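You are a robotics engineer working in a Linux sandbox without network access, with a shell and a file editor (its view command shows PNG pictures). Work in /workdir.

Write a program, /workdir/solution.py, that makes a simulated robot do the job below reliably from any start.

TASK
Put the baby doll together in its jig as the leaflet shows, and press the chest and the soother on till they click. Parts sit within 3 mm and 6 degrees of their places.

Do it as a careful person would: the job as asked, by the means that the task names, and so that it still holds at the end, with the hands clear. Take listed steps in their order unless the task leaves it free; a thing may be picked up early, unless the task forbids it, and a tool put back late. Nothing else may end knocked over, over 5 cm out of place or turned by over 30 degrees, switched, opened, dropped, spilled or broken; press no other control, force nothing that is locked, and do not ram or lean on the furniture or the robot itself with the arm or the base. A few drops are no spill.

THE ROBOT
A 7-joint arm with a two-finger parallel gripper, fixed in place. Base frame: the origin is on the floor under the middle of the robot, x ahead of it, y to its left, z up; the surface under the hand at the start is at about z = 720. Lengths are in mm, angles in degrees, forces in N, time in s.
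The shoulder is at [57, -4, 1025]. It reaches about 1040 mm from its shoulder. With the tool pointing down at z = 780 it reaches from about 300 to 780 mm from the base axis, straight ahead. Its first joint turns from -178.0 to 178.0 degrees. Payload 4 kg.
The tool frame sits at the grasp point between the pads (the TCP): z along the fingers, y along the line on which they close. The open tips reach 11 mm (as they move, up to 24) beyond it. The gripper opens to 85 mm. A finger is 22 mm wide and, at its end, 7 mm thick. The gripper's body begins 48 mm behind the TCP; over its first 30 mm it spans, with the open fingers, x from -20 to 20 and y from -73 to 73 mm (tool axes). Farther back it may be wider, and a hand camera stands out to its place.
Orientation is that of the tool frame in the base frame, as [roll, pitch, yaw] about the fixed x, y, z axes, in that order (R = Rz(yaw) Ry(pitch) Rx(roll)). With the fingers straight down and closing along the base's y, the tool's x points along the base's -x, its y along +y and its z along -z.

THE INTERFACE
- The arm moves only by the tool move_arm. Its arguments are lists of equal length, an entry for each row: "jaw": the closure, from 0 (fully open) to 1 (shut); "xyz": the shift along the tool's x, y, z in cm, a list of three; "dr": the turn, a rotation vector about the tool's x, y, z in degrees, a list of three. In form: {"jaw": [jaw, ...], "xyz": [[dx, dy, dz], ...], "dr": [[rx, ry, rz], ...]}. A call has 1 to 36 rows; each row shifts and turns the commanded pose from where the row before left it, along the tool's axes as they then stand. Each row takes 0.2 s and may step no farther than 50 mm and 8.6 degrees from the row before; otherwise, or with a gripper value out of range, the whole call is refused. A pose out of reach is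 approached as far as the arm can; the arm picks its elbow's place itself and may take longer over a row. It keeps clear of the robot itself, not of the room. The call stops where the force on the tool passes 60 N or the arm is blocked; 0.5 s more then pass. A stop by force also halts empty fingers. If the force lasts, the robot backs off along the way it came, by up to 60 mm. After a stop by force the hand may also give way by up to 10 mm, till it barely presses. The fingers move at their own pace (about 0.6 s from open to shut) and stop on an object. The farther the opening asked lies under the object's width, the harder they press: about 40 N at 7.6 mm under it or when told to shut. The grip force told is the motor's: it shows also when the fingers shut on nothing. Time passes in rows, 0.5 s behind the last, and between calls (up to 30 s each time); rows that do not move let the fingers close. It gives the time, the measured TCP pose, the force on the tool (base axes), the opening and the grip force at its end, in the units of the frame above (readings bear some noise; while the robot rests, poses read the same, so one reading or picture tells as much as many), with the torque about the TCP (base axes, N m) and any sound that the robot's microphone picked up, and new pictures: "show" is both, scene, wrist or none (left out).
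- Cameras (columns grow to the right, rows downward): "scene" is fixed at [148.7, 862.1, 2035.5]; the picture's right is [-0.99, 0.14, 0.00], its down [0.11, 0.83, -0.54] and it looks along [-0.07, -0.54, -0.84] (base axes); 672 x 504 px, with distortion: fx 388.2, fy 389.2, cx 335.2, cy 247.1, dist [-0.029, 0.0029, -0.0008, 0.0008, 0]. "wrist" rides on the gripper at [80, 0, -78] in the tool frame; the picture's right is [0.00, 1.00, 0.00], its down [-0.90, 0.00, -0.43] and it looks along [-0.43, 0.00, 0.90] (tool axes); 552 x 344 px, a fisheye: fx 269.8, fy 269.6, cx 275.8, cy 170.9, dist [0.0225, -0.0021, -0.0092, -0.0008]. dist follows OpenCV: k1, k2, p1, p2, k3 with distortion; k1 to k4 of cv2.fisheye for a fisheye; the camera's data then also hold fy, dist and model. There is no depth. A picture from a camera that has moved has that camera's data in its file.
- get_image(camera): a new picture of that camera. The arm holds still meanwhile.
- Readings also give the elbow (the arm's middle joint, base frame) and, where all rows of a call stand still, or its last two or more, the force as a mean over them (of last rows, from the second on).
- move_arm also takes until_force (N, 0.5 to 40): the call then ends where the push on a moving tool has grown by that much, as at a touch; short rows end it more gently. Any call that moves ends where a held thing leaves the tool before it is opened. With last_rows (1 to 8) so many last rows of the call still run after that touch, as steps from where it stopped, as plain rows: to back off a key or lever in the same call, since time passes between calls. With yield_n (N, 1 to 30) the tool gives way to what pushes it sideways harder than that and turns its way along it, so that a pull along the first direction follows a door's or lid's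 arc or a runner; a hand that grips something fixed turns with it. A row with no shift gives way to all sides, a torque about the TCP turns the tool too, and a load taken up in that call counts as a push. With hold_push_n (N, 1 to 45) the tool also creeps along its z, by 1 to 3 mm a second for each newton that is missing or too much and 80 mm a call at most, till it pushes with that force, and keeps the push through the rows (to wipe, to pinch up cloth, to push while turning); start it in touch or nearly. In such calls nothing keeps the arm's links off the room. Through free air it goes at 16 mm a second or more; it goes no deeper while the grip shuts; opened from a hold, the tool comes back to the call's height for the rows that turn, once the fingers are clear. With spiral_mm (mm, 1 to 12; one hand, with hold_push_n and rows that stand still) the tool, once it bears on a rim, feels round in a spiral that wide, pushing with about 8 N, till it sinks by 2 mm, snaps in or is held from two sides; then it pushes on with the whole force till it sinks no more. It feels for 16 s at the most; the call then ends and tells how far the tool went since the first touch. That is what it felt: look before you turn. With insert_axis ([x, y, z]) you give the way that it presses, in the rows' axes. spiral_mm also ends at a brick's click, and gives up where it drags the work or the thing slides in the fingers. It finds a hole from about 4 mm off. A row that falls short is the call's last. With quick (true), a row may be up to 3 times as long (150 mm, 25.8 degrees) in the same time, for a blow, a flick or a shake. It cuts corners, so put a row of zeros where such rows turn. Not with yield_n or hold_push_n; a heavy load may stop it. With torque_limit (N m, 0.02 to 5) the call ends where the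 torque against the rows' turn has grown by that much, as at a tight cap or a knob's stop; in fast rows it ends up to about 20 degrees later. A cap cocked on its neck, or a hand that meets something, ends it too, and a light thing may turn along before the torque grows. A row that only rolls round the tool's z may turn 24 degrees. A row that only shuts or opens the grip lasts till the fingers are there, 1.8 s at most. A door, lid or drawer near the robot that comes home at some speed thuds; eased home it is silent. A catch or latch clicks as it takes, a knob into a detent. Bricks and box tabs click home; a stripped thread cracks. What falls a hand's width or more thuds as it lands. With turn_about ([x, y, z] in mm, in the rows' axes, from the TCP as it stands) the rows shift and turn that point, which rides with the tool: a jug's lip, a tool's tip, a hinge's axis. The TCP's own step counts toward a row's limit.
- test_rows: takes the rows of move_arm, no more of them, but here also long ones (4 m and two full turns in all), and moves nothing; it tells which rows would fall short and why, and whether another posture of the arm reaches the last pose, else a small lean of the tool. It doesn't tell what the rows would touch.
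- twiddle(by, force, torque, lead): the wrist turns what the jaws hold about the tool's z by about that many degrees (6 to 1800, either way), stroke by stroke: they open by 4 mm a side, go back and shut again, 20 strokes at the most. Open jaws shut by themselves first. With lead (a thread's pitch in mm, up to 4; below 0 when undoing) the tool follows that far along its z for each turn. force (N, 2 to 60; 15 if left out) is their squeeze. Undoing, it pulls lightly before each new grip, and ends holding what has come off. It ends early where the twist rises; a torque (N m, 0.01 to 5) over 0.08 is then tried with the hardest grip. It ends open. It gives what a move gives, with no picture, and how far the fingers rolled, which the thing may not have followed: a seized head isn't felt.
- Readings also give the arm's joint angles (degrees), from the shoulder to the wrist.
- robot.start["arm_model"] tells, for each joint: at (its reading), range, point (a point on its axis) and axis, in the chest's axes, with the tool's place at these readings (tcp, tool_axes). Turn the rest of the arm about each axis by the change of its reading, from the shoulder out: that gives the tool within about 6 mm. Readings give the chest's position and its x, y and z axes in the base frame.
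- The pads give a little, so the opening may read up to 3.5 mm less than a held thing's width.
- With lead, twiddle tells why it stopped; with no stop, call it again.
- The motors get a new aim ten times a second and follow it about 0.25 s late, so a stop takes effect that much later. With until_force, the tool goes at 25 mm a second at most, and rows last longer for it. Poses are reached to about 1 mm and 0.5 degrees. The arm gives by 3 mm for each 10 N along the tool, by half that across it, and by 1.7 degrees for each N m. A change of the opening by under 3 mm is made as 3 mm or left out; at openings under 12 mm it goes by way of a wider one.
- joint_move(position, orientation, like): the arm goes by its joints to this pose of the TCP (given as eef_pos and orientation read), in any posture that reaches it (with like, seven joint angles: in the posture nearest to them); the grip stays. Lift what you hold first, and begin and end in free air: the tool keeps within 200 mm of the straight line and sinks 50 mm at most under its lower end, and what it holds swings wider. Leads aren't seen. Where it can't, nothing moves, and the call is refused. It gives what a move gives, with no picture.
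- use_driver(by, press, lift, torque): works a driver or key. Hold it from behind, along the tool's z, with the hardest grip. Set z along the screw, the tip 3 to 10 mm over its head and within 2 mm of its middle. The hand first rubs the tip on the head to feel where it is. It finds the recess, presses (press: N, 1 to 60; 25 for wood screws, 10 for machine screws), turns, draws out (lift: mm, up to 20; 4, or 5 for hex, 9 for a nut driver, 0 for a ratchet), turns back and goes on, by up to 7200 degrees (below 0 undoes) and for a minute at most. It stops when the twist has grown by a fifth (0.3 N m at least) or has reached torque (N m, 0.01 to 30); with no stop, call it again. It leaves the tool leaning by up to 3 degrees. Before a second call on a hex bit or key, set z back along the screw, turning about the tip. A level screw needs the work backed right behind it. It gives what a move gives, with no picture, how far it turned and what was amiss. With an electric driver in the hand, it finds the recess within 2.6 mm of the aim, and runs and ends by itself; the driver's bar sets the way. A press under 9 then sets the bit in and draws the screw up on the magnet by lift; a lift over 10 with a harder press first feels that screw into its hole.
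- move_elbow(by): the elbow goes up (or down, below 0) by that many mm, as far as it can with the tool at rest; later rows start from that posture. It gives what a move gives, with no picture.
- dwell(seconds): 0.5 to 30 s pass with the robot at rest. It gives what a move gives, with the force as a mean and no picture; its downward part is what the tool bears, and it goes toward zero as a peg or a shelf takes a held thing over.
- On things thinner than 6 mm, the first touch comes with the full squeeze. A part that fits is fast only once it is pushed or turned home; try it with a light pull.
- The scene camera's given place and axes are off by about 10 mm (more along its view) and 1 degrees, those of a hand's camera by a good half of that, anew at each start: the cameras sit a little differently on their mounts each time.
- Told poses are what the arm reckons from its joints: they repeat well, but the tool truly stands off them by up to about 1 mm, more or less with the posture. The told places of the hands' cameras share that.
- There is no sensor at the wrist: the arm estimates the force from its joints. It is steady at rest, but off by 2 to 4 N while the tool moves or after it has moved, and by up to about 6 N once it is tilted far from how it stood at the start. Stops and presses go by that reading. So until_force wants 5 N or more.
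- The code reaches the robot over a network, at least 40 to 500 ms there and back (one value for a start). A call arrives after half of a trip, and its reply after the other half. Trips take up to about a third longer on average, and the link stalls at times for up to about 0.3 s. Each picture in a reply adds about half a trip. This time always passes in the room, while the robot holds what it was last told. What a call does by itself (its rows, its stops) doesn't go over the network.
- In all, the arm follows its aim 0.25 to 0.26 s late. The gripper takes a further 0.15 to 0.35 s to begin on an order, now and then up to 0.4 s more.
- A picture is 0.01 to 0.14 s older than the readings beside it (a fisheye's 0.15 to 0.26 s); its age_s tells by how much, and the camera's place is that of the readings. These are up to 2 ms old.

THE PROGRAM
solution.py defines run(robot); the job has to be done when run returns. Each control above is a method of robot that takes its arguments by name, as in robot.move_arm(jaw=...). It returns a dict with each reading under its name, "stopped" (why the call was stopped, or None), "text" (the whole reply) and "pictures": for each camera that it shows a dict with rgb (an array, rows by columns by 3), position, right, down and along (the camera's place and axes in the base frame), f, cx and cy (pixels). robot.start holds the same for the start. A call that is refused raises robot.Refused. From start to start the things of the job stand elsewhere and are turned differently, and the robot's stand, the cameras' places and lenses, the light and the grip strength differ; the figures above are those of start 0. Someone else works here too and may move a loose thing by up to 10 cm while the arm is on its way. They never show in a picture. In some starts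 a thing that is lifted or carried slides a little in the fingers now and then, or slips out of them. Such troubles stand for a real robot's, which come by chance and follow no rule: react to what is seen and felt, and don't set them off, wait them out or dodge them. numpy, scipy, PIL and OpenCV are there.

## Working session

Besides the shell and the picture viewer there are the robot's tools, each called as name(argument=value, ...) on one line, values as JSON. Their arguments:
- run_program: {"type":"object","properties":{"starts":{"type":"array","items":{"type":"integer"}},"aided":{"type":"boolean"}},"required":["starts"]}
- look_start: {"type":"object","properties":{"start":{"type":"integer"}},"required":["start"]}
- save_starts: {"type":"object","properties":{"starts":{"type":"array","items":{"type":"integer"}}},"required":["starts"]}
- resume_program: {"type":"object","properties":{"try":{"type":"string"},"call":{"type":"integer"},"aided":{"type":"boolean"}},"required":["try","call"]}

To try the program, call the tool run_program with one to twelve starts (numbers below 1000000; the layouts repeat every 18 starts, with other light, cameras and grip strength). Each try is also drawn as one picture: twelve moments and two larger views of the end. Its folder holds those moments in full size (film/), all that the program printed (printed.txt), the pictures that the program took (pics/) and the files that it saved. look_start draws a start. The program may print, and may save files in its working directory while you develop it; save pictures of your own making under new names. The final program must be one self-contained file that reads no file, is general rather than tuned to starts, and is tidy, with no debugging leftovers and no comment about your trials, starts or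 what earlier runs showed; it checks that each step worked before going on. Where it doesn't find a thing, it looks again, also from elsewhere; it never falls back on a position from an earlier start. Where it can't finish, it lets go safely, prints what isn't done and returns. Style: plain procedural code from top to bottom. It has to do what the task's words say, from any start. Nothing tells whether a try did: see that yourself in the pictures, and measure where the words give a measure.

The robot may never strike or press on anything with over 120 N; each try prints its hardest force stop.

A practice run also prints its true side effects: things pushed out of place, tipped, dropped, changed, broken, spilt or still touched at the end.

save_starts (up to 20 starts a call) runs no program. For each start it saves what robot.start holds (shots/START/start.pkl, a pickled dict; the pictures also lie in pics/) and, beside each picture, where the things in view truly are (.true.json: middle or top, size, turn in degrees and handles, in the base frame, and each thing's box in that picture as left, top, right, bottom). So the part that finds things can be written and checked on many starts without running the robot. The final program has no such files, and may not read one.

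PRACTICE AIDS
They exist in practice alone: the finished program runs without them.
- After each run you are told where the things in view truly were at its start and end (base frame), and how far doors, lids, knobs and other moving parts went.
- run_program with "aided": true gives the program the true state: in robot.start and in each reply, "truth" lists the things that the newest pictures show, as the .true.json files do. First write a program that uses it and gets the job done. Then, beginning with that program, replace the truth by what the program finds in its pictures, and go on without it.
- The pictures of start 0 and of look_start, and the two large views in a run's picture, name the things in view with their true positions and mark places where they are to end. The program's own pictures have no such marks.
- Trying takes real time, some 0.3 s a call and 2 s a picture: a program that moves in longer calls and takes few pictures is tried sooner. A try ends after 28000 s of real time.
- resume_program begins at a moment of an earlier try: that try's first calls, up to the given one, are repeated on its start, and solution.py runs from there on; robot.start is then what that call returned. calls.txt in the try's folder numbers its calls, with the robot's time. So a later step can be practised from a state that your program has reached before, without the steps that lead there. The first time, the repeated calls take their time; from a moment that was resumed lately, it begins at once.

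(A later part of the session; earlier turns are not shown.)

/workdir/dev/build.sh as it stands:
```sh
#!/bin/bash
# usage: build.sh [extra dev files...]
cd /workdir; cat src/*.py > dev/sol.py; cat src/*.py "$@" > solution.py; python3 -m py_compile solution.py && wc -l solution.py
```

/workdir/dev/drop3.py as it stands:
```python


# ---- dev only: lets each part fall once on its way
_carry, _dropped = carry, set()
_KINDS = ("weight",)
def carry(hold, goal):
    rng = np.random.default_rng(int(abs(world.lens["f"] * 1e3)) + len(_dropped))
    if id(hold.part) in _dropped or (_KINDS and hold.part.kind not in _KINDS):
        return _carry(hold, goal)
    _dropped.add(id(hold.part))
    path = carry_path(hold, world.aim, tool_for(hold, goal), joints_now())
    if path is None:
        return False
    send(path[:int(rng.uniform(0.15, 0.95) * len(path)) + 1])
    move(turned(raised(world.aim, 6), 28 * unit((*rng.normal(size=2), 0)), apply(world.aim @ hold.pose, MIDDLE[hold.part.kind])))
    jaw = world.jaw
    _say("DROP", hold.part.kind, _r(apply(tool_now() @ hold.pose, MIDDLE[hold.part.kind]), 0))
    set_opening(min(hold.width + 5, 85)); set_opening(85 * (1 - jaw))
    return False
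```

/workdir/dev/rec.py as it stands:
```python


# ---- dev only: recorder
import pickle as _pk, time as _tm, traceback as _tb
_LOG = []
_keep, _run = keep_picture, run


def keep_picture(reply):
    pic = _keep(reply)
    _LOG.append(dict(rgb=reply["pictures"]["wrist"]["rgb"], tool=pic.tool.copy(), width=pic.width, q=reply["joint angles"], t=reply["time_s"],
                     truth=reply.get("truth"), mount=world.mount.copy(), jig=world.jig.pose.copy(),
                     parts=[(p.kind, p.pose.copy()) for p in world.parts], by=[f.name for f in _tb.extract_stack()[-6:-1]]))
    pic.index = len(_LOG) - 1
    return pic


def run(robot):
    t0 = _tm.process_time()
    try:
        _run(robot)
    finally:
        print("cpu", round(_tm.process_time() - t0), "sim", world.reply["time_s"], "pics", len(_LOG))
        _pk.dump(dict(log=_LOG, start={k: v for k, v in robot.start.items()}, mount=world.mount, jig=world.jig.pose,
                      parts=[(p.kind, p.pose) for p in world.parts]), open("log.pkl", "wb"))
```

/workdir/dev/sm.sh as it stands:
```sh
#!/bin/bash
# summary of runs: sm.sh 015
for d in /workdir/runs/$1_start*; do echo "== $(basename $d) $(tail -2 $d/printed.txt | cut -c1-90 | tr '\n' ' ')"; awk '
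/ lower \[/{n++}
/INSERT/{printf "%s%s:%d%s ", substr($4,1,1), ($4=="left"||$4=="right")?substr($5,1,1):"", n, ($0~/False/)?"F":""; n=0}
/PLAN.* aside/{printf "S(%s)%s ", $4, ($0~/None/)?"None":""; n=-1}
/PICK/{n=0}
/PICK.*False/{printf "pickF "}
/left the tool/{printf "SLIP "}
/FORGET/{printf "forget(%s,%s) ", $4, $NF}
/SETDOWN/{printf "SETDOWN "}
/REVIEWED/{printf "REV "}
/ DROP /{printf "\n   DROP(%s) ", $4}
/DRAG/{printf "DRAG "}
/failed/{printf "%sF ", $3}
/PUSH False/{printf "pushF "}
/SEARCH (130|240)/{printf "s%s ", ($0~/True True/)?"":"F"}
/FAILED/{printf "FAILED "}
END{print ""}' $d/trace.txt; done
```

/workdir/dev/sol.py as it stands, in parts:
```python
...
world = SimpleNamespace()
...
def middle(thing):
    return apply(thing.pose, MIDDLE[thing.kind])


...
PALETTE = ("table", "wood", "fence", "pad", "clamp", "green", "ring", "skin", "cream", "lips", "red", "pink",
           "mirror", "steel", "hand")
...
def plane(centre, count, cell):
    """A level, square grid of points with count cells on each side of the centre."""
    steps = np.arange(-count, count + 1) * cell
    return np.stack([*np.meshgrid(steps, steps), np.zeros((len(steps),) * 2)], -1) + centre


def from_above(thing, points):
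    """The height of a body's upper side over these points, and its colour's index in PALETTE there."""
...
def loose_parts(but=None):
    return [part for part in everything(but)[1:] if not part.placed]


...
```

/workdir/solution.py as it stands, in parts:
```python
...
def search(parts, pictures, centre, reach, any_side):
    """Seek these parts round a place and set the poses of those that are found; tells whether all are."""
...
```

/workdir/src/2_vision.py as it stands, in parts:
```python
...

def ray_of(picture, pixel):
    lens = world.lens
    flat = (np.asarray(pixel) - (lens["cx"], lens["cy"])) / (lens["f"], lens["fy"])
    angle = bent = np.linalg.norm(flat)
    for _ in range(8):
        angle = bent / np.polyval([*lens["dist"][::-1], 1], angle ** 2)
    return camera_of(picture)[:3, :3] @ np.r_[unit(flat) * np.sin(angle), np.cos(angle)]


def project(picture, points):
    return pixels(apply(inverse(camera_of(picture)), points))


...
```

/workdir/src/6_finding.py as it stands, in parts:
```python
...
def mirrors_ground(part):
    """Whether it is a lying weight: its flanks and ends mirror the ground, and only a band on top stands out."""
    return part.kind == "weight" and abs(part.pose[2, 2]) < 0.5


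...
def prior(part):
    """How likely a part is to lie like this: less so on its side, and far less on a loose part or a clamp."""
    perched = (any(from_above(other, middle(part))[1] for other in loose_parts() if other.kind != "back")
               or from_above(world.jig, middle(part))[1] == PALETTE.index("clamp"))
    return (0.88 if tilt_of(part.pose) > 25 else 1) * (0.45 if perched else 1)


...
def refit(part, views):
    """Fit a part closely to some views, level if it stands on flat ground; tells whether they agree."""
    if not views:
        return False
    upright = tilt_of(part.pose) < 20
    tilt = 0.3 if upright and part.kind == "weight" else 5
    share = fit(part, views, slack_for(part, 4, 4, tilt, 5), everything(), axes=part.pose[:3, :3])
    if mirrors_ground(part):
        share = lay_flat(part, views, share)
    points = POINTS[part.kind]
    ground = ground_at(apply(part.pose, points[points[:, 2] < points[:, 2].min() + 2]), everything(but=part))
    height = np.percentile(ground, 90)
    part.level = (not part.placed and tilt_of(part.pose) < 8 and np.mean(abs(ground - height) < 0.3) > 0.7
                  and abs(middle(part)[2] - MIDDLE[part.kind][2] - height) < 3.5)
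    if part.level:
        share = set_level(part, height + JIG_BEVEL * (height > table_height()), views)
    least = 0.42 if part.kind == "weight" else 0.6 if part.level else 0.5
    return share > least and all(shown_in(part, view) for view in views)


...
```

```bash
cd /workdir && cp -r src /tmp/src_025 && python3 - <<'E'
import re
p='src/6_finding.py'; s=open(p).read()
old='''    perched = (any(from_above(other, middle(part))[1] for other in loose_parts() if other.kind != "back")
               or from_above(world.jig, middle(part))[1] == PALETTE.index("clamp"))
'''
new='''    perched = (any(from_above(other, middle(part))[1] for other in loose_parts() if other.kind != "back")
               or np.any(from_above(world.jig, plane(middle(part), 1, 6.0))[1] == PALETTE.index("clamp")))
'''
assert old in s
s=s.replace(old,new)
old='''    least = 0.42 if part.kind == "weight" else 0.6 if part.level else 0.5
'''
new='''    least = 0.35 if mirrors_ground(part) else 0.42 if part.kind == "weight" else 0.6 if part.level else 0.5
'''
assert old in s
s=s.replace(old,new)
open(p,'w').write(s)
E
dev/build.sh && cd dev && time python3 h28.py
```

```text
2080 solution.py
1 015_start14 38 130 false None None 0 still None
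12 016_start8 61 130 false None None 0 still None
35 020_start115 56 130 false None None 0 still None
43 020_start21 26 130 WRONG ([67.0, 16.0, 24.0], 90) [ 6. -1. -1.] 90 still None
65 021_start117 60 130 MISS ([72.0, -162.0, 8.0], 90) None 0 still None
80 022_start117 91 130 WRONG ([2.0, -45.0, 20.0], 43) [-0.  2. -7.] 90 still None
81 022_start117 94 240 WRONG ([2.0, -45.0, 20.0], 43) [ 0.  2. -7.] 90 still None
91 022_start21 98 130 WRONG ([-29.0, -60.0, 27.0], 90) [ 8. -3. -0.] 90 still None
108 022_start35 76 130 MISS ([-28.0, -40.0, 27.0], 90) None 14 still None
113 023_start37 61 130 false None None 0 still None
141 023_start50 23 130 false None None 0 still None
157 024_start47 58 130 MISS ([132.0, 165.0, 8.0], 90) None 28 still None
162 024_start47 148 130 false None None 0 still None
177 024_start50 116 130 norefit ([401.0, -191.0, 8.0], 90) [-1.  0.  0.] 90 still None
183 024_start52 40 240 WRONG ([66.0, -27.0, 24.0], 90) [-0. -5. 21.] 0 still None
lying Counter({'good': 102, 'absent': 3, 'WRONG': 3, 'MISS': 3, 'norefit': 1}) still Counter({None: 78, np.True_: 34})
   e [ 0.07 -0.09 -0.16] [1.15 0.71 0.66] [0.7 1.4 5.8]
   e2 [-0.48 -0.28  0.02] [0.6  0.78 0.22] [0.9 1.7 2. ]
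other Counter({'good': 64, 'false': 6, 'WRONG': 2}) still Counter({None: 54, np.True_: 18})
   e [-0.07 -0.18 -0.07] [0.53 0.47 0.42] [0.6 1.  1.9]
   e2 [ 0.19 -0.26  0.12] [0.58 0.46 0.36] [0.6 1.3 1.6]
real	2m11.929s
user	4m18.835s
sys	0m0.745s
```

```bash
cd /workdir && dev/build.sh dev/rec.py dev/trace.py dev/drop3.py
```

```text
2186 solution.py
```

run_program(starts=[43,52,48,47], aided=true)

```text
start 43: the program ran to its end; ended at 1465 s after 624 calls; force stops 0; side effects: none; picture: runs/025_start43/film.png
truly, at the start (base frame, mm): doll back middle [388.0, 96.0, 732.0], turned -72.0 degrees; right doll leg middle [472.0, -136.0, 736.0], turned -129.0 degrees; right doll arm middle [496.0, 109.0, 729.0], turned -71.0 degrees; left doll leg middle [651.0, -181.0, 736.0], turned -117.0 degrees; left doll arm middle [677.0, 248.0, 729.0], turned -69.0 degrees; doll head middle [576.0, 262.0, 750.0], turned 6.0 degrees; steel weight middle [606.0, -22.0, 738.0], turned -94.0 degrees; steel weight middle [697.0, -293.0, 733.0], turned 135.0 degrees; voice drum middle [794.0, -332.0, 733.0], turned 59.0 degrees; doll chest middle [742.0, 399.0, 728.0], turned 64.0 degrees; soother middle [582.0, -161.0, 728.0], turned -54.0 degrees
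truly, at the end (base frame, mm): doll back middle [658.0, 43.0, 745.0], turned -90.0 degrees; right doll leg middle [638.0, -32.0, 752.0], turned -90.0 degrees; right doll arm middle [610.0, 80.0, 748.0], turned -89.0 degrees; left doll leg middle [678.0, -32.0, 752.0], turned -90.0 degrees; left doll arm middle [705.0, 80.0, 748.0], turned -90.0 degrees; doll head middle [659.0, 110.0, 756.0], turned -91.0 degrees; doll chest middle [658.0, 43.0, 760.0], turned -91.0 degrees; soother middle [659.0, 98.0, 786.0], turned -55.0 degrees; leaflet middle [882.0, 88.0, 853.0], turned -91.0 degrees; parts holder middle [738.0, -195.0, 726.0], turned -90.0 degrees; headboard middle [648.0, -345.0, 773.0], turned -90.0 degrees; footboard middle [648.0, -395.0, 773.0], turned -90.0 degrees
The doll is together; the chest and the soother have clicked.
cpu 87 sim 1465.0 pics 186

start 52: the program ran to its end; ended at 1418 s after 582 calls; force stops 0; side effects: none; picture: runs/025_start52/film.png
truly, at the start (base frame, mm): doll back middle [436.0, 303.0, 732.0], turned 138.0 degrees; right doll leg middle [474.0, 164.0, 736.0], turned 151.0 degrees; right doll arm middle [483.0, 436.0, 729.0], turned -176.0 degrees; left doll leg middle [582.0, -120.0, 736.0], turned -78.0 degrees; left doll arm middle [674.0, 367.0, 729.0], turned -89.0 degrees; doll head middle [581.0, 337.0, 750.0], turned -119.0 degrees; steel weight middle [640.0, 210.0, 739.0], turned 50.0 degrees; steel weight middle [554.0, -36.0, 733.0], turned -148.0 degrees; voice drum middle [802.0, -189.0, 733.0], turned 123.0 degrees; doll chest middle [675.0, 457.0, 728.0], turned 156.0 degrees; soother middle [598.0, -42.0, 728.0], turned 106.0 degrees; headboard middle [648.0, -245.0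, 773.0], turned -90.0 degrees; footboard middle [648.0, -295.0, 773.0], turned -90.0 degrees; spindle middle [618.0, -345.0, 767.0], turned -90.0 degrees; spindle middle [618.0, -391.0, 767.0], turned -90.0 degrees; spindle middle [678.0, -345.0, 767.0], turned -90.0 degrees
truly, at the end (base frame, mm): doll back middle [658.0, 143.0, 745.0], turned -91.0 degrees; right doll leg middle [637.0, 68.0, 752.0], turned -90.0 degrees; right doll arm middle [610.0, 180.0, 748.0], turned -89.0 degrees; left doll leg middle [678.0, 68.0, 752.0], turned -90.0 degrees; left doll arm middle [706.0, 179.0, 748.0], turned -90.0 degrees; doll head middle [658.0, 211.0, 756.0], turned -89.0 degrees; doll chest middle [658.0, 143.0, 760.0], turned -91.0 degrees; soother middle [658.0, 199.0, 786.0], turned 106.0 degrees; leaflet middle [903.0, 171.0, 853.0], turned -88.0 degrees; parts holder middle [738.0, -95.0, 726.0], turned -90.0 degrees
The doll is together; the chest and the soother have clicked.
cpu 80 sim 1418.3 pics 171

start 48: the program ran to its end; ended at 1226 s after 572 calls; force stops 0; side effects: none; picture: runs/025_start48/film.png
truly, at the start (base frame, mm): doll back middle [496.0, 416.0, 732.0], turned -33.0 degrees; right doll leg middle [432.0, 10.0, 736.0], turned -43.0 degrees; right doll arm middle [743.0, 326.0, 729.0], turned -61.0 degrees; left doll leg middle [582.0, -64.0, 736.0], turned -107.0 degrees; left doll arm middle [518.0, 305.0, 729.0], turned 61.0 degrees; doll head middle [556.0, 102.0, 750.0], turned 83.0 degrees; steel weight middle [535.0, 174.0, 733.0], turned 10.0 degrees; steel weight middle [668.0, -30.0, 733.0], turned -93.0 degrees; voice drum middle [637.0, 203.0, 739.0], turned 74.0 degrees; doll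 chest middle [798.0, 481.0, 728.0], turned 138.0 degrees; soother middle [775.0, 79.0, 728.0], turned 41.0 degrees; headboard middle [648.0, -245.0, 773.0], turned -90.0 degrees; parts holder middle [738.0, -95.0, 726.0], turned -90.0 degrees; footboard middle [648.0, -295.0, 773.0], turned -90.0 degrees
truly, at the end (base frame, mm): doll back middle [658.0, 143.0, 745.0], turned -90.0 degrees; right doll leg middle [638.0, 68.0, 752.0], turned -90.0 degrees; right doll arm middle [610.0, 179.0, 748.0], turned -89.0 degrees; left doll leg middle [677.0, 68.0, 752.0], turned -90.0 degrees; left doll arm middle [706.0, 179.0, 748.0], turned -90.0 degrees; doll head middle [659.0, 211.0, 756.0], turned -90.0 degrees; doll chest middle [658.0, 143.0, 760.0], turned -90.0 degrees; soother middle [659.0, 199.0, 786.0], turned 147.0 degrees; leaflet middle [919.0, 170.0, 853.0], turned -92.0 degrees; parts holder middle [738.0, -95.0, 726.0], turned -90.0 degrees
The doll is together; the chest and the soother have clicked.
cpu 113 sim 1225.7 pics 175

start 47: the program ran to its end; ended at 1780 s after 704 calls; force stops 0; side effects: none; picture: runs/025_start47/film.png
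truly, at the start (base frame, mm): doll back middle [414.0, 201.0, 732.0], turned -121.0 degrees; right doll leg middle [449.0, -68.0, 736.0], turned -30.0 degrees; right doll arm middle [512.0, 37.0, 729.0], turned 171.0 degrees; left doll leg middle [619.0, -183.0, 736.0], turned -108.0 degrees; left doll arm middle [769.0, 154.0, 729.0], turned -21.0 degrees; doll head middle [562.0, 372.0, 750.0], turned -117.0 degrees; steel weight middle [774.0, 5.0, 733.0], turned 13.0 degrees; voice drum middle [687.0, -78.0, 733.0], turned 3.0 degrees; doll chest middle [656.0, 278.0, 728.0], turned 95.0 degrees; soother middle [877.0, -114.0, 728.0], turned -129.0 degrees
truly, at the end (base frame, mm): doll back middle [658.0, 92.0, 745.0], turned -90.0 degrees; right doll leg middle [638.0, 18.0, 752.0], turned -90.0 degrees; right doll arm middle [610.0, 129.0, 748.0], turned -89.0 degrees; left doll leg middle [677.0, 18.0, 752.0], turned -91.0 degrees; left doll arm middle [705.0, 129.0, 748.0], turned -89.0 degrees; doll head middle [659.0, 159.0, 756.0], turned -90.0 degrees; doll chest middle [658.0, 92.0, 760.0], turned -90.0 degrees; soother middle [659.0, 148.0, 786.0], turned -69.0 degrees; leaflet middle [928.0, 159.0, 853.0], turned -89.0 degrees; parts holder middle [738.0, -151.0, 726.0], turned -90.0 degrees; headboard middle [648.0, -295.0, 773.0], turned -90.0 degrees; footboard middle [648.0, -345.0, 773.0], turned -90.0 degrees
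The doll is together; the chest and the soother have clicked.
cpu 113 sim 1779.6 pics 243
```

```bash
cd /workdir && dev/sm.sh 025; dev/sm.sh 024 | grep -A3 start48; cat dev/tr.sh
```

```text
== 025_start43 The doll is together; the chest and the soother have clicked. cpu 87 sim 1465.0 pics 186 
b:1 
   DROP(weight) forget(weight,transfer) s REV s S(weight) S(weight) s s S(weight) w:1 
   DROP(weight) forget(weight,transfer) s s REV s S(weight) S(weight) s S(weight) w:1 d:1 rl:1 ll:1 ra:1 la:1 h:1 S(chest) c:1 s:1 
== 025_start47 The doll is together; the chest and the soother have clicked. cpu 113 sim 1779.6 pics 243 
b:1 
   DROP(weight) forget(weight,transfer) s s s REV s S(weight) SLIP CARRYF forget(weight,transfer) s s REV s S(weight) s w:1 
   DROP(weight) forget(weight,transfer) sF forget(weight,examine) s s s REV s S(weight) pickF s REV s S(weight) s S(weight) w:1 s S(drum) d:1 rl:1 ll:1 ra:1 la:1 h:1 c:1 s:1 
== 025_start48 The doll is together; the chest and the soother have clicked. cpu 113 sim 1225.7 pics 175 
s S(drum) b:1 
   DROP(weight) forget(weight,transfer) s REV w:1 
   DROP(weight) forget(weight,transfer) s s REV s S(weight) s S(weight) w:1 d:1 rl:1 ll:1 ra:1 la:1 s S(head) h:1 S(chest) c:1 s:1 
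== 025_start52 The doll is together; the chest and the soother have clicked. cpu 80 sim 1418.3 pics 171 
b:1 
   DROP(weight) forget(weight,transfer) s s REV s S(weight) S(weight) s S(weight) w:1 s S(weight) 
   DROP(weight) forget(weight,transfer) s REV w:1 d:5 rl:1 ll:1 ra:1 la:1 h:1 S(chest) c:1 s:1 
== 024_start48 The doll is together; the chest and the soother have clicked. cpu 95 sim 1447.5 pics 207 
s S(drum) b:1 
   DROP(weight) forget(weight,transfer) s REV w:1 
   DROP(weight) forget(weight,transfer) s s s REV s S(weight) pickF REV s S(weight) s S(weight) s S(weight) w:9F w:9 d:1 rl:1 ll:1 ra:1 la:1 h:1 S(chest) c:1 s:1 
#!/bin/bash
# compact trace
sed -E 's/ \| wrist_force.*position: \[[^]]*\] \| chest axes: \[\[.*\]\]//; s/; the commanded pose.*one//' /workdir/runs/$1/trace.txt | grep -E "${2:-.}" | cut -c1-${3:-200}
```

```bash
cd /workdir && grep -n "INSERT" runs/024_start48/trace.txt | head -20; cat dev/trace.py
```

```text
30:[166 p24] INSERT back True [0.31, -0.5, -0.28] ray [0.02, 0.65, -0.76]
91:[356 p58] INSERT weight True [-0.11, 0.09, -0.0] ray [0.31, 0.49, -0.82]
226:[882 p134] INSERT weight False [-0.76, -0.75, 10.8] ray [-0.49, 0.32, -0.81]
239:[926 p135] INSERT weight True [-0.51, -0.42, 0.3] ray [-0.49, 0.32, -0.81]
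256:[982 p143] INSERT drum True [0.21, -0.48, -0.04] ray [-0.02, -0.71, -0.7]
272:[1036 p151] INSERT right leg True [-0.07, -0.32, -1.48] ray [0.32, 0.52, -0.79]
287:[1090 p159] INSERT left leg True [-0.41, 0.68, 0.42] ray [0.23, -0.62, -0.75]
302:[1139 p167] INSERT right arm True [0.58, -0.55, 0.34] ray [-0.47, 0.1, -0.88]
317:[1192 p175] INSERT left arm True [0.76, 0.71, 0.31] ray [-0.59, 0.17, -0.79]
332:[1250 p183] INSERT head True [-0.16, 0.24, 0.02] ray [-0.01, -0.71, -0.71]
363:[1345 p194] INSERT chest True [0.42, 0.33, 1.71] ray [0.02, 0.67, -0.74]
385:[1434 p204] INSERT soother True [-0.72, -0.08, -0.67] ray [0.21, 0.72, -0.66]


# ---- dev only: tracing
_NAMES = {"doll back": "back", "doll chest": "chest", "doll head": "head", "left doll arm": "left arm", "right doll arm": "right arm",
          "left doll leg": "left leg", "right doll leg": "right leg", "steel weight": "weight", "voice drum": "drum", "soother": "soother"}
_TR = open("trace.txt", "w")
def _say(*a):
    print(f"[{world.reply['time_s']:.0f} p{len(_LOG)-1}]", *a, file=_TR, flush=True)
def _r(v, n=1): return np.round(np.asarray(v, float), n).tolist()
def _ps(pose): return f"{_r(pose[:3,3])} r{_r(turn_of(pose))}"
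def _truth(part):
    for d in _LOG[::-1][:1]:
        c = [t for t in d["truth"] or [] if _NAMES.get(t["name"]) == part.kind]
        if c:
            t = min(c, key=lambda t: np.linalg.norm(middle(part) - t["centre"]))
            yaw = np.degrees(np.arctan2(part.pose[1, 0], part.pose[0, 0]))
            return f"ERR {_r(middle(part) - t['centre'])} yaw {'' if part.kind in ROUND else round(wrap(yaw - t['yaw']),1)} truetilt {t['tilt']}"
    return ""
def _wrap(name, after):
    f = globals().get(name)
    if f is None: return
    def g(*a, **k):
        b = [x.pose.copy() for x in a[:1] if hasattr(x, "pose")]
        t = _tm.process_time(); r = f(*a, **k)
        after(r, b[0] if b else None, _tm.process_time() - t, *a, **k)
        return r
    globals()[name] = g
def _afit(r, b, t, thing, pictures, *a, **k):
    caller = _tb.extract_stack()[-3].name
    if caller in ("refit", "see_in_hand", "sighted", "measure_taker", "set_level", "still_there"):
        _say("  fit", caller, thing.kind, len(pictures), f"sc {r:.2f} mv", _r(middle(thing) - apply(b, MIDDLE[thing.kind])), _r(turn_of(thing.pose @ inverse(b))), _truth(thing))
_wrap("fit", _afit)
def _asend(r, b, t, path, *a, **k):
    rp = world.reply; txt = rp["text"]
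    snd = [l for l in txt.splitlines() if "heard" in l]
    if (rp["stopped"] and ("changed by as much" not in rp["stopped"] or _tb.extract_stack()[-4].name != "lower")) or snd:
        _say("  send", _tb.extract_stack()[-4].name, "STOP", (rp["stopped"] or "")[:60], snd, "at", _r(rp["eef_pos"],0), "F", rp["wrist_force"], "w", rp["width"])
_wrap("send", _asend)
def _aplan(r, b, t, part, goal=None, *a):
    if r is None: return _say("PLAN", part.kind, "aside" if goal is None else "doll", f"{t:.1f}s None")
    pick, place = tool_for(r.hold, part.pose), tool_for(r.hold, r.goal)
    _say("PLAN", part.kind, "aside" if goal is None else "doll", f"{t:.1f}s cost 0 pick {_r(pick[:3,3],0)} h{heading_and_tilt(pick)[0]:.0f} t{180-tilt_of(pick):.0f} grip {_r(inverse(r.hold.pose)[:3,3])} place {_r(place[:3,3],0)} h{heading_and_tilt(place)[0]:.0f} t{180-tilt_of(place):.0f} parttilt {tilt_of(r.goal):.0f}")
_wrap("plan_transfer", _aplan)
_wrap("pick_up", lambda r, b, t, plan: _say("PICK", plan.hold.part.kind, r, "w", world.reply["width"], "f", world.reply["grasp_force"]))
_wrap("carry", lambda r, b, t, *a: r or _say("CARRY failed"))
_wrap("lower", lambda r, b, t, *a: _say("  lower", _r(r, 2), "F", world.reply["wrist_force"], "w", world.reply["width"]))
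_wrap("insert", lambda r, b, t, hold, goal, ray: _say("INSERT", hold.part.kind, r, _r((tool_now() @ hold.pose - goal)[:3, 3], 2), "ray", _r(ray, 2)))
_wrap("change_posture", lambda r, b, t, *a: _say("  posture", _r(joints_now(), 0)))
_wrap("push_home", lambda r, b, t, *a: _say("PUSH", r, world.reply["eef_pos"], world.reply["wrist_force"]))
_wrap("forget", lambda r, b, t, part: _say("FORGET", part.kind, _tb.extract_stack()[-3].name))
_wrap("set_down", lambda r, b, t, hold: _say("SETDOWN", hold.part.kind))
_wrap("slide_free", lambda r, b, t, part: _say("DRAG", part.kind))
_wrap("travel", lambda r, b, t, *a: r or _say("TRAVEL failed"))
_wrap("look", lambda r, b, t, *a, **k: r or _say("LOOK failed"))
_wrap("shown_in", lambda r, b, t, part, *a: r or _say("  not shown", part.kind))
_wrap("tell_ends", lambda r, b, t, part, *a: part.kind == "drum" and _say("  ends", round(tilt_of(part.pose)), _r([hole_contrast(part, v) for v in a[0]], 2)))
_wrap("search", lambda r, b, t, parts, pics, c, reach, a: _say("SEARCH", reach, a, r, f"{t:.0f}s", *[f"{p.kind} {p.known} t{tilt_of(p.pose):.0f} {_truth(p)}" for p in parts if len(parts) < 3 or not p.known]))
_wrap("calibrate", lambda r, b, t, *a: _say("CAL", round(r, 2), _ps(world.jig.pose), _r(world.mount[:3, 3])))
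_wrap("examine", lambda r, b, t, part, *a: _say("EXAM", part.kind, r, "level" * int(part.level), *(("OFF", _r(apply(inverse(goal_of(part)) @ part.pose, MIDDLE[part.kind]) - MIDDLE[part.kind]), _r(turn_of(inverse(goal_of(part)) @ part.pose))) if part.placed else ("at", _r(middle(part), 0), "tilt", round(tilt_of(part.pose))))))
_wrap("put_in", lambda r, b, t, part: _say("DONE" if r else "FAILED", part.kind))
_wrap("review", lambda r, b, t, part: _say("REVIEWED", part.kind))
_wrap("weight_upside_down", lambda r, b, t, part, views: _say("  WEND", r, "level" * int(part.level), round(part.least_face, 2), _r([face_width(part, v) for v in views], 2), _truth(part)))
```

```bash
cd /workdir && sed -n 195,245p runs/024_start48/trace.txt | cut -c1-220; dev/tr.sh 025_start52 "drum|lower" 200 | tail -32 | head -24
```

```text
[740 p126]   fit still_there weight 1 sc 0.65 mv [0.8, -0.5, -0.0] [-0.0, -0.0, 0.0] ERR [-0.2, -0.5, -0.3] yaw  truetilt 180
[746 p126] PICK weight True w 16.0 f 41.9
[759 p126]   lower [0.0, 1.05, 0.3] F [-0.4, -1.4, 1.8] w 16.0
[771 p128]   fit refit weight 2 sc 0.59 mv [-1.5, -1.2, -2.9] [5.8, 0.1, 1.2] ERR [-0.5, -1.1, 0.4] yaw  truetilt 90
[776 p129] SEARCH 130 True True 1s weight True t86 ERR [-0.5, -0.7, -0.7] yaw  truetilt 90
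[776 p129]   fit refit weight 3 sc 0.63 mv [0.0, -0.0, 0.1] [0.7, 0.0, 0.1] ERR [-0.5, -0.7, -0.6] yaw  truetilt 90
[776 p129]   WEND False  13.45 [12.43, 13.12, 15.95] ERR [-0.5, -0.7, -0.6] yaw  truetilt 90
[776 p129] EXAM weight True  at [488.0, 210.0, 727.0] tilt 95
[776 p129] PLAN weight aside 1.4s cost 0 pick [489.0, 191.0, 747.0] h-89 t35 grip [20.7, -0.0, 30.4] place [490.0, 231.0, 750.0] h-90 t60 parttilt 0
[790 p130]   fit still_there weight 1 sc 0.41 mv [0.1, 1.4, 0.0] [-0.0, 0.0, -0.0] ERR [-0.4, 0.7, -0.6] yaw  truetilt 90
[796 p130] PICK weight True w 16.0 f 41.5
[807 p130]   lower [1.39, 0.11, 0.06] F [-0.6, -1.8, 1.4] w 16.0
[819 p132]   fit refit weight 2 sc 0.81 mv [0.1, -1.1, 0.4] [0.1, -0.0, 0.0] ERR [-0.7, -1.0, 0.2] yaw  truetilt 0
[819 p132]   fit set_level weight 2 sc 0.83 mv [-0.0, -0.0, 0.0] [0.0, -0.0, -0.0] ERR [-0.7, -1.0, -0.3] yaw  truetilt 0
[819 p132]   WEND False level 13.45 [13.75, 14.1] ERR [-0.7, -1.0, -0.3] yaw  truetilt 0
[819 p132] EXAM weight True level at [491.0, 209.0, 733.0] tilt 0
[819 p132] PLAN weight doll 4.2s cost 0 pick [491.0, 209.0, 761.0] h-15 t0 grip [0.0, 0.0, 41.6] place [646.0, 128.0, 777.0] h-31 t0 parttilt 0
[828 p133]   fit still_there weight 1 sc 0.97 mv [-0.1, 0.1, -0.0] [0.0, 0.0, -0.0] ERR [-0.7, -0.9, -0.3] yaw  truetilt 0
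[834 p133] PICK weight True w 15.6 f 41.6
[840 p134]   fit see_in_hand weight 1 sc 0.84 mv [-0.0, 0.1, -0.0] [0.0, 0.0, -0.0] ERR [0.0, -0.5, -0.9] yaw  truetilt 0
[840 p134]   fit see_in_hand weight 1 sc 0.86 mv [-0.6, 0.4, -0.8] [-0.2, -0.1, 0.0] ERR [-0.5, -0.1, -1.7] yaw  truetilt 0
[840 p134]   fit sighted back 1 sc 0.91 mv [0.5, -0.4, -0.0] [-0.0, -0.0, -0.0] ERR [-0.3, -0.8, -0.4] yaw 0.4 truetilt 0
[844 p134]   lower [0.02, -0.85, 8.0] F [-0.3, -1.5, 1.8] w 15.6
[849 p134]   lower [-0.12, -1.16, 8.3] F [1.0, -0.4, 2.6] w 15.6
[854 p134]   lower [0.22, -0.69, 8.1] F [0.6, -1.3, 1.8] w 15.6
[858 p134]   lower [-0.15, -0.64, 7.8] F [0.0, 0.1, 1.2] w 15.6
[862 p134]   lower [-0.21, -0.6, 8.0] F [0.0, -1.5, 1.9] w 15.6
[867 p134]   lower [-0.56, -0.46, 7.9] F [1.5, -1.1, 1.4] w 15.6
[872 p134]   lower [-0.11, -0.61, 8.0] F [-0.1, 0.2, 1.3] w 15.6
[877 p134]   lower [-0.04, -0.81, 8.1] F [0.3, -1.3, 1.3] w 15.6
[882 p134]   lower [0.15, -0.79, 8.0] F [-0.2, -0.3, 2.1] w 15.6
[882 p134] INSERT weight False [-0.76, -0.75, 10.8] ray [-0.49, 0.32, -0.81]
[884 p135]   fit see_in_hand weight 1 sc 0.88 mv [-0.0, 0.0, -0.0] [-0.0, 0.0, -0.0] ERR [-0.2, -0.3, -0.4] yaw  truetilt 0
[884 p135]   fit see_in_hand weight 1 sc 0.86 mv [-0.5, 0.4, -0.8] [-0.1, -0.0, 0.0] ERR [-0.7, 0.1, -1.2] yaw  truetilt 0
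[884 p135]   fit sighted back 1 sc 0.91 mv [0.1, -0.4, -0.0] [-0.0, -0.0, -0.0] ERR [-0.8, -0.7, -0.4] yaw 0.4 truetilt 0
[888 p135]   lower [-0.23, -0.53, 8.2] F [0.4, -0.1, 2.5] w 15.6
[893 p135]   lower [0.18, -0.33, 8.2] F [1.0, -0.6, 3.3] w 15.6
[897 p135]   lower [-0.19, -1.26, 8.1] F [0.1, 0.0, 1.4] w 15.6
[902 p135]   lower [0.23, -0.35, 8.1] F [-0.8, 0.0, 2.6] w 15.6
[906 p135]   lower [-0.26, -1.26, 8.1] F [0.5, -0.9, 1.1] w 15.6
[911 p135]   lower [0.02, -0.45, 8.0] F [0.2, -0.8, 2.2] w 15.6
[916 p135]   lower [0.34, -0.6, 8.1] F [-0.6, -0.2, 2.5] w 15.6
[920 p135]   lower [-0.06, -0.57, 8.0] F [0.5, -0.2, 2.5] w 15.6
[926 p135]   lower [0.2, -1.35, 0.3] F [1.4, -0.6, 3.9] w 15.6
[926 p135] INSERT weight True [-0.51, -0.42, 0.3] ray [-0.49, 0.32, -0.81]
[939 p137]   fit refit weight 2 sc 0.92 mv [-0.3, 0.3, 1.0] [-0.0, 0.0, -0.0] ERR [-1.1, 0.1, 1.2] yaw  truetilt 0
[939 p137]   WEND False  13.45 [14.23, 14.52] ERR [-1.1, 0.1, 1.2] yaw  truetilt 0
[939 p137] EXAM weight True  OFF [0.4, -0.8, 1.3] [-0.1, -0.1, 59.5]
[939 p137] DONE weight
[946 p139]   fit set_level back 2 sc 0.91 mv [-0.5, -0.4, -0.0] [-0.0, 0.0, 0.6] ERR [-1.4, 0.3, -0.4] yaw 0.0 truetilt 0
[954 p141]   fit refit drum 2 sc 0.92 mv [0.0, 0.0, 0.1] [-0.3, -0.6, 0.0] ERR [-0.4, -0.1, -0.2] yaw  truetilt 0
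[554 p66]   lower [0.05, -0.96, 0.3] F [-1.0, 1.5, 1.2] w 16.0
[652 p79]   fit refit drum 2 sc 0.71 mv [0.0, -0.1, -0.8] [1.0, 0.7, -0.0] ERR [-0.4, -0.5, -0.6] yaw  truetilt 0
[652 p79]   fit set_level drum 2 sc 0.64 mv [-0.1, -0.0, -0.0] [-0.0, -0.0, 0.0] ERR [-0.5, -0.5, 0.2] yaw  truetilt 0
[652 p79] EXAM drum True level at [802.0, -189.0, 733.0] tilt 0
[773 p99]   lower [0.26, 0.52, -0.4] F [-0.9, 1.3, 2.9] w 16.0
[805 p105]   fit refit drum 2 sc 0.84 mv [0.2, 0.2, -0.8] [0.7, -0.1, 0.0] ERR [-0.2, -0.3, -0.6] yaw  truetilt 0
[805 p105]   fit set_level drum 2 sc 0.82 mv [0.0, 0.0, -0.0] [-0.0, 0.0, 0.0] ERR [-0.2, -0.3, 0.2] yaw  truetilt 0
[805 p105] EXAM drum True level at [802.0, -189.0, 733.0] tilt 0
[805 p105] PLAN drum doll 2.8s cost 0 pick [801.0, -189.0, 766.0] h-60 t12 grip [-0.8, 0.0, 46.1] place [658.0, 156.0, 782.0] h-90 t12 parttilt 0
[816 p106]   fit still_there drum 1 sc 0.68 mv [0.0, -0.1, -0.0] [0.0, 0.0, 0.0] ERR [-0.2, -0.4, 0.2] yaw  truetilt 0
[823 p106] PICK drum True w 26.0 f 34.5
[833 p107]   fit see_in_hand drum 1 sc 0.68 mv [0.1, -1.0, 0.2] [0.0, 0.0, -0.0] ERR [0.0, -1.3, 0.3] yaw  truetilt 0
[833 p107]   fit see_in_hand drum 1 sc 0.77 mv [-0.0, -0.1, -1.5] [0.6, 0.1, -0.0] ERR [-0.2, -0.4, -1.5] yaw  truetilt 0
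[839 p107]   lower [0.26, -0.24, 6.31] F [1.2, -0.5, -0.4] w 26.0
[845 p107]   lower [0.16, 0.46, 7.51] F [0.9, 0.6, 1.5] w 26.0
[851 p107]   lower [0.48, 1.28, 7.41] F [1.0, 1.2, 1.0] w 26.0
[857 p107]   lower [0.13, 1.25, 7.51] F [0.4, -0.9, 1.7] w 26.0
[865 p107]   lower [0.77, 1.41, 0.61] F [-0.8, -0.3, 0.9] w 26.0
[865 p107] INSERT drum True [0.2, 0.6, 0.6] ray [0.03, 0.39, -0.92]
[878 p109]   fit refit drum 2 sc 0.97 mv [-0.2, 0.9, 0.1] [-0.0, -1.9, 0.0] ERR [0.3, -0.1, 1.0] yaw  truetilt 0
[878 p109] EXAM drum True  OFF [-1.2, 0.1, 0.7] [1.7, 0.3, 0.2]
[878 p109] DONE drum
[932 p115]   lower [-0.23, 0.43, -1.88] F [0.5, 0.2, 1.3] w 23.2
[993 p123]   lower [-0.16, 0.05, 0.4] F [0.2, 0.3, -0.3] w 23.2
```

```bash
cd /workdir && dev/build.sh && awk 'length>120' solution.py; python3 - <<'E'
import ast,re,collections
s=open('/workdir/solution.py').read(); t=ast.parse(s)
defs=[]
for n in t.body:
    if isinstance(n,ast.FunctionDef): defs.append(n.name)
    elif isinstance(n,ast.Assign):
        for tg in n.targets:
            for x in ast.walk(tg):
                if isinstance(x,ast.Name): defs.append(x.id)
    elif isinstance(n,(ast.Import,ast.ImportFrom)):
        defs+= [a.asname or a.name for a in n.names]
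loads=collections.Counter(x.id for x in ast.walk(t) if isinstance(x,ast.Name) and isinstance(x.ctx,ast.Load))
print('unused',[d for d in defs if not loads[d]])
print('dups',[d for d,c in collections.Counter(defs).items() if c>1])
# unused locals / args
for f in ast.walk(t):
    if isinstance(f,ast.FunctionDef):
        st={x.id for x in ast.walk(f) if isinstance(x,ast.Name) and isinstance(x.ctx,ast.Store)}|{a.arg for a in f.args.args}
        ld={x.id for x in ast.walk(f) if isinstance(x,ast.Name) and isinstance(x.ctx,ast.Load)}
        u=st-ld-{'_'}
        if u: print(f.name,u)
# attributes stored but never loaded
sa={x.attr for x in ast.walk(t) if isinstance(x,ast.Attribute) and isinstance(x.ctx,ast.Store)}
la={x.attr for x in ast.walk(t) if isinstance(x,ast.Attribute) and isinstance(x.ctx,ast.Load)}
print('attrs',sa-la)
print([l for l in s.splitlines() if re.search(r'truth|open\(|pickle|trial|debug|TODO|print\(',l)])
E
grep -n "#" solution.py | cut -c1-160; python3 -m pyflakes solution.py 2>&1 | head
```

```text
2080 solution.py
unused ['ray_of', 'run']
dups []
attrs set()
['    print(f"Not done: {problem}." if problem else "The doll is together; the chest and the soother have clicked.")']
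23:# ---------------------------------------------------------------- geometry
82:# ------------------------------------------------------------------ shapes
264:# The fully open finger pads as they look from the camera.
268:# ---------------------------------------------------------------- pictures
270:# Hues as log(red / green), log(blue / green) and their spread, with the table's blue as reference.
367:# ----------------------------------------------------- fitting of outlines
566:# --------------------------------------------------------------- the arm
813:# -------------------------------------------------------------- free space
928:# ----------------------------------------------------------------- looking
1058:# ----------------------------------------------------------- finding parts
1060:# Turns that lay a part on the other sides on which it can come to rest.
1389:# ---------------------------------------------------------------- planning
1395:# A point between the pads, the direction along them, the part's width there, a cost,
1396:# and the angles by which the hand may be rolled about that direction.
1671:# ---------------------------------------------------------------- handling
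1673:# How far above its place a part is sure to have entered, and its play there along x and y.
1909:# ------------------------------------------------------------------ the job
1911:# The leaflet's steps: the part, what takes it, and its place in the frame of that.
python3.13: No module named pyflakes
```

```bash
cd /workdir && python3 - <<'E'
import re
p='src/2_vision.py'; s=open(p).read()
a=s.index('def ray_of'); b=s.index('def project')
s=s[:a]+s[b:]
open(p,'w').write(s)
E
dev/build.sh && md5sum solution.py && cp solution.py /tmp/final_v1.py
```

```text
2071 solution.py
5901c2480ad479b6e3335bf47da3fcff  solution.py
```

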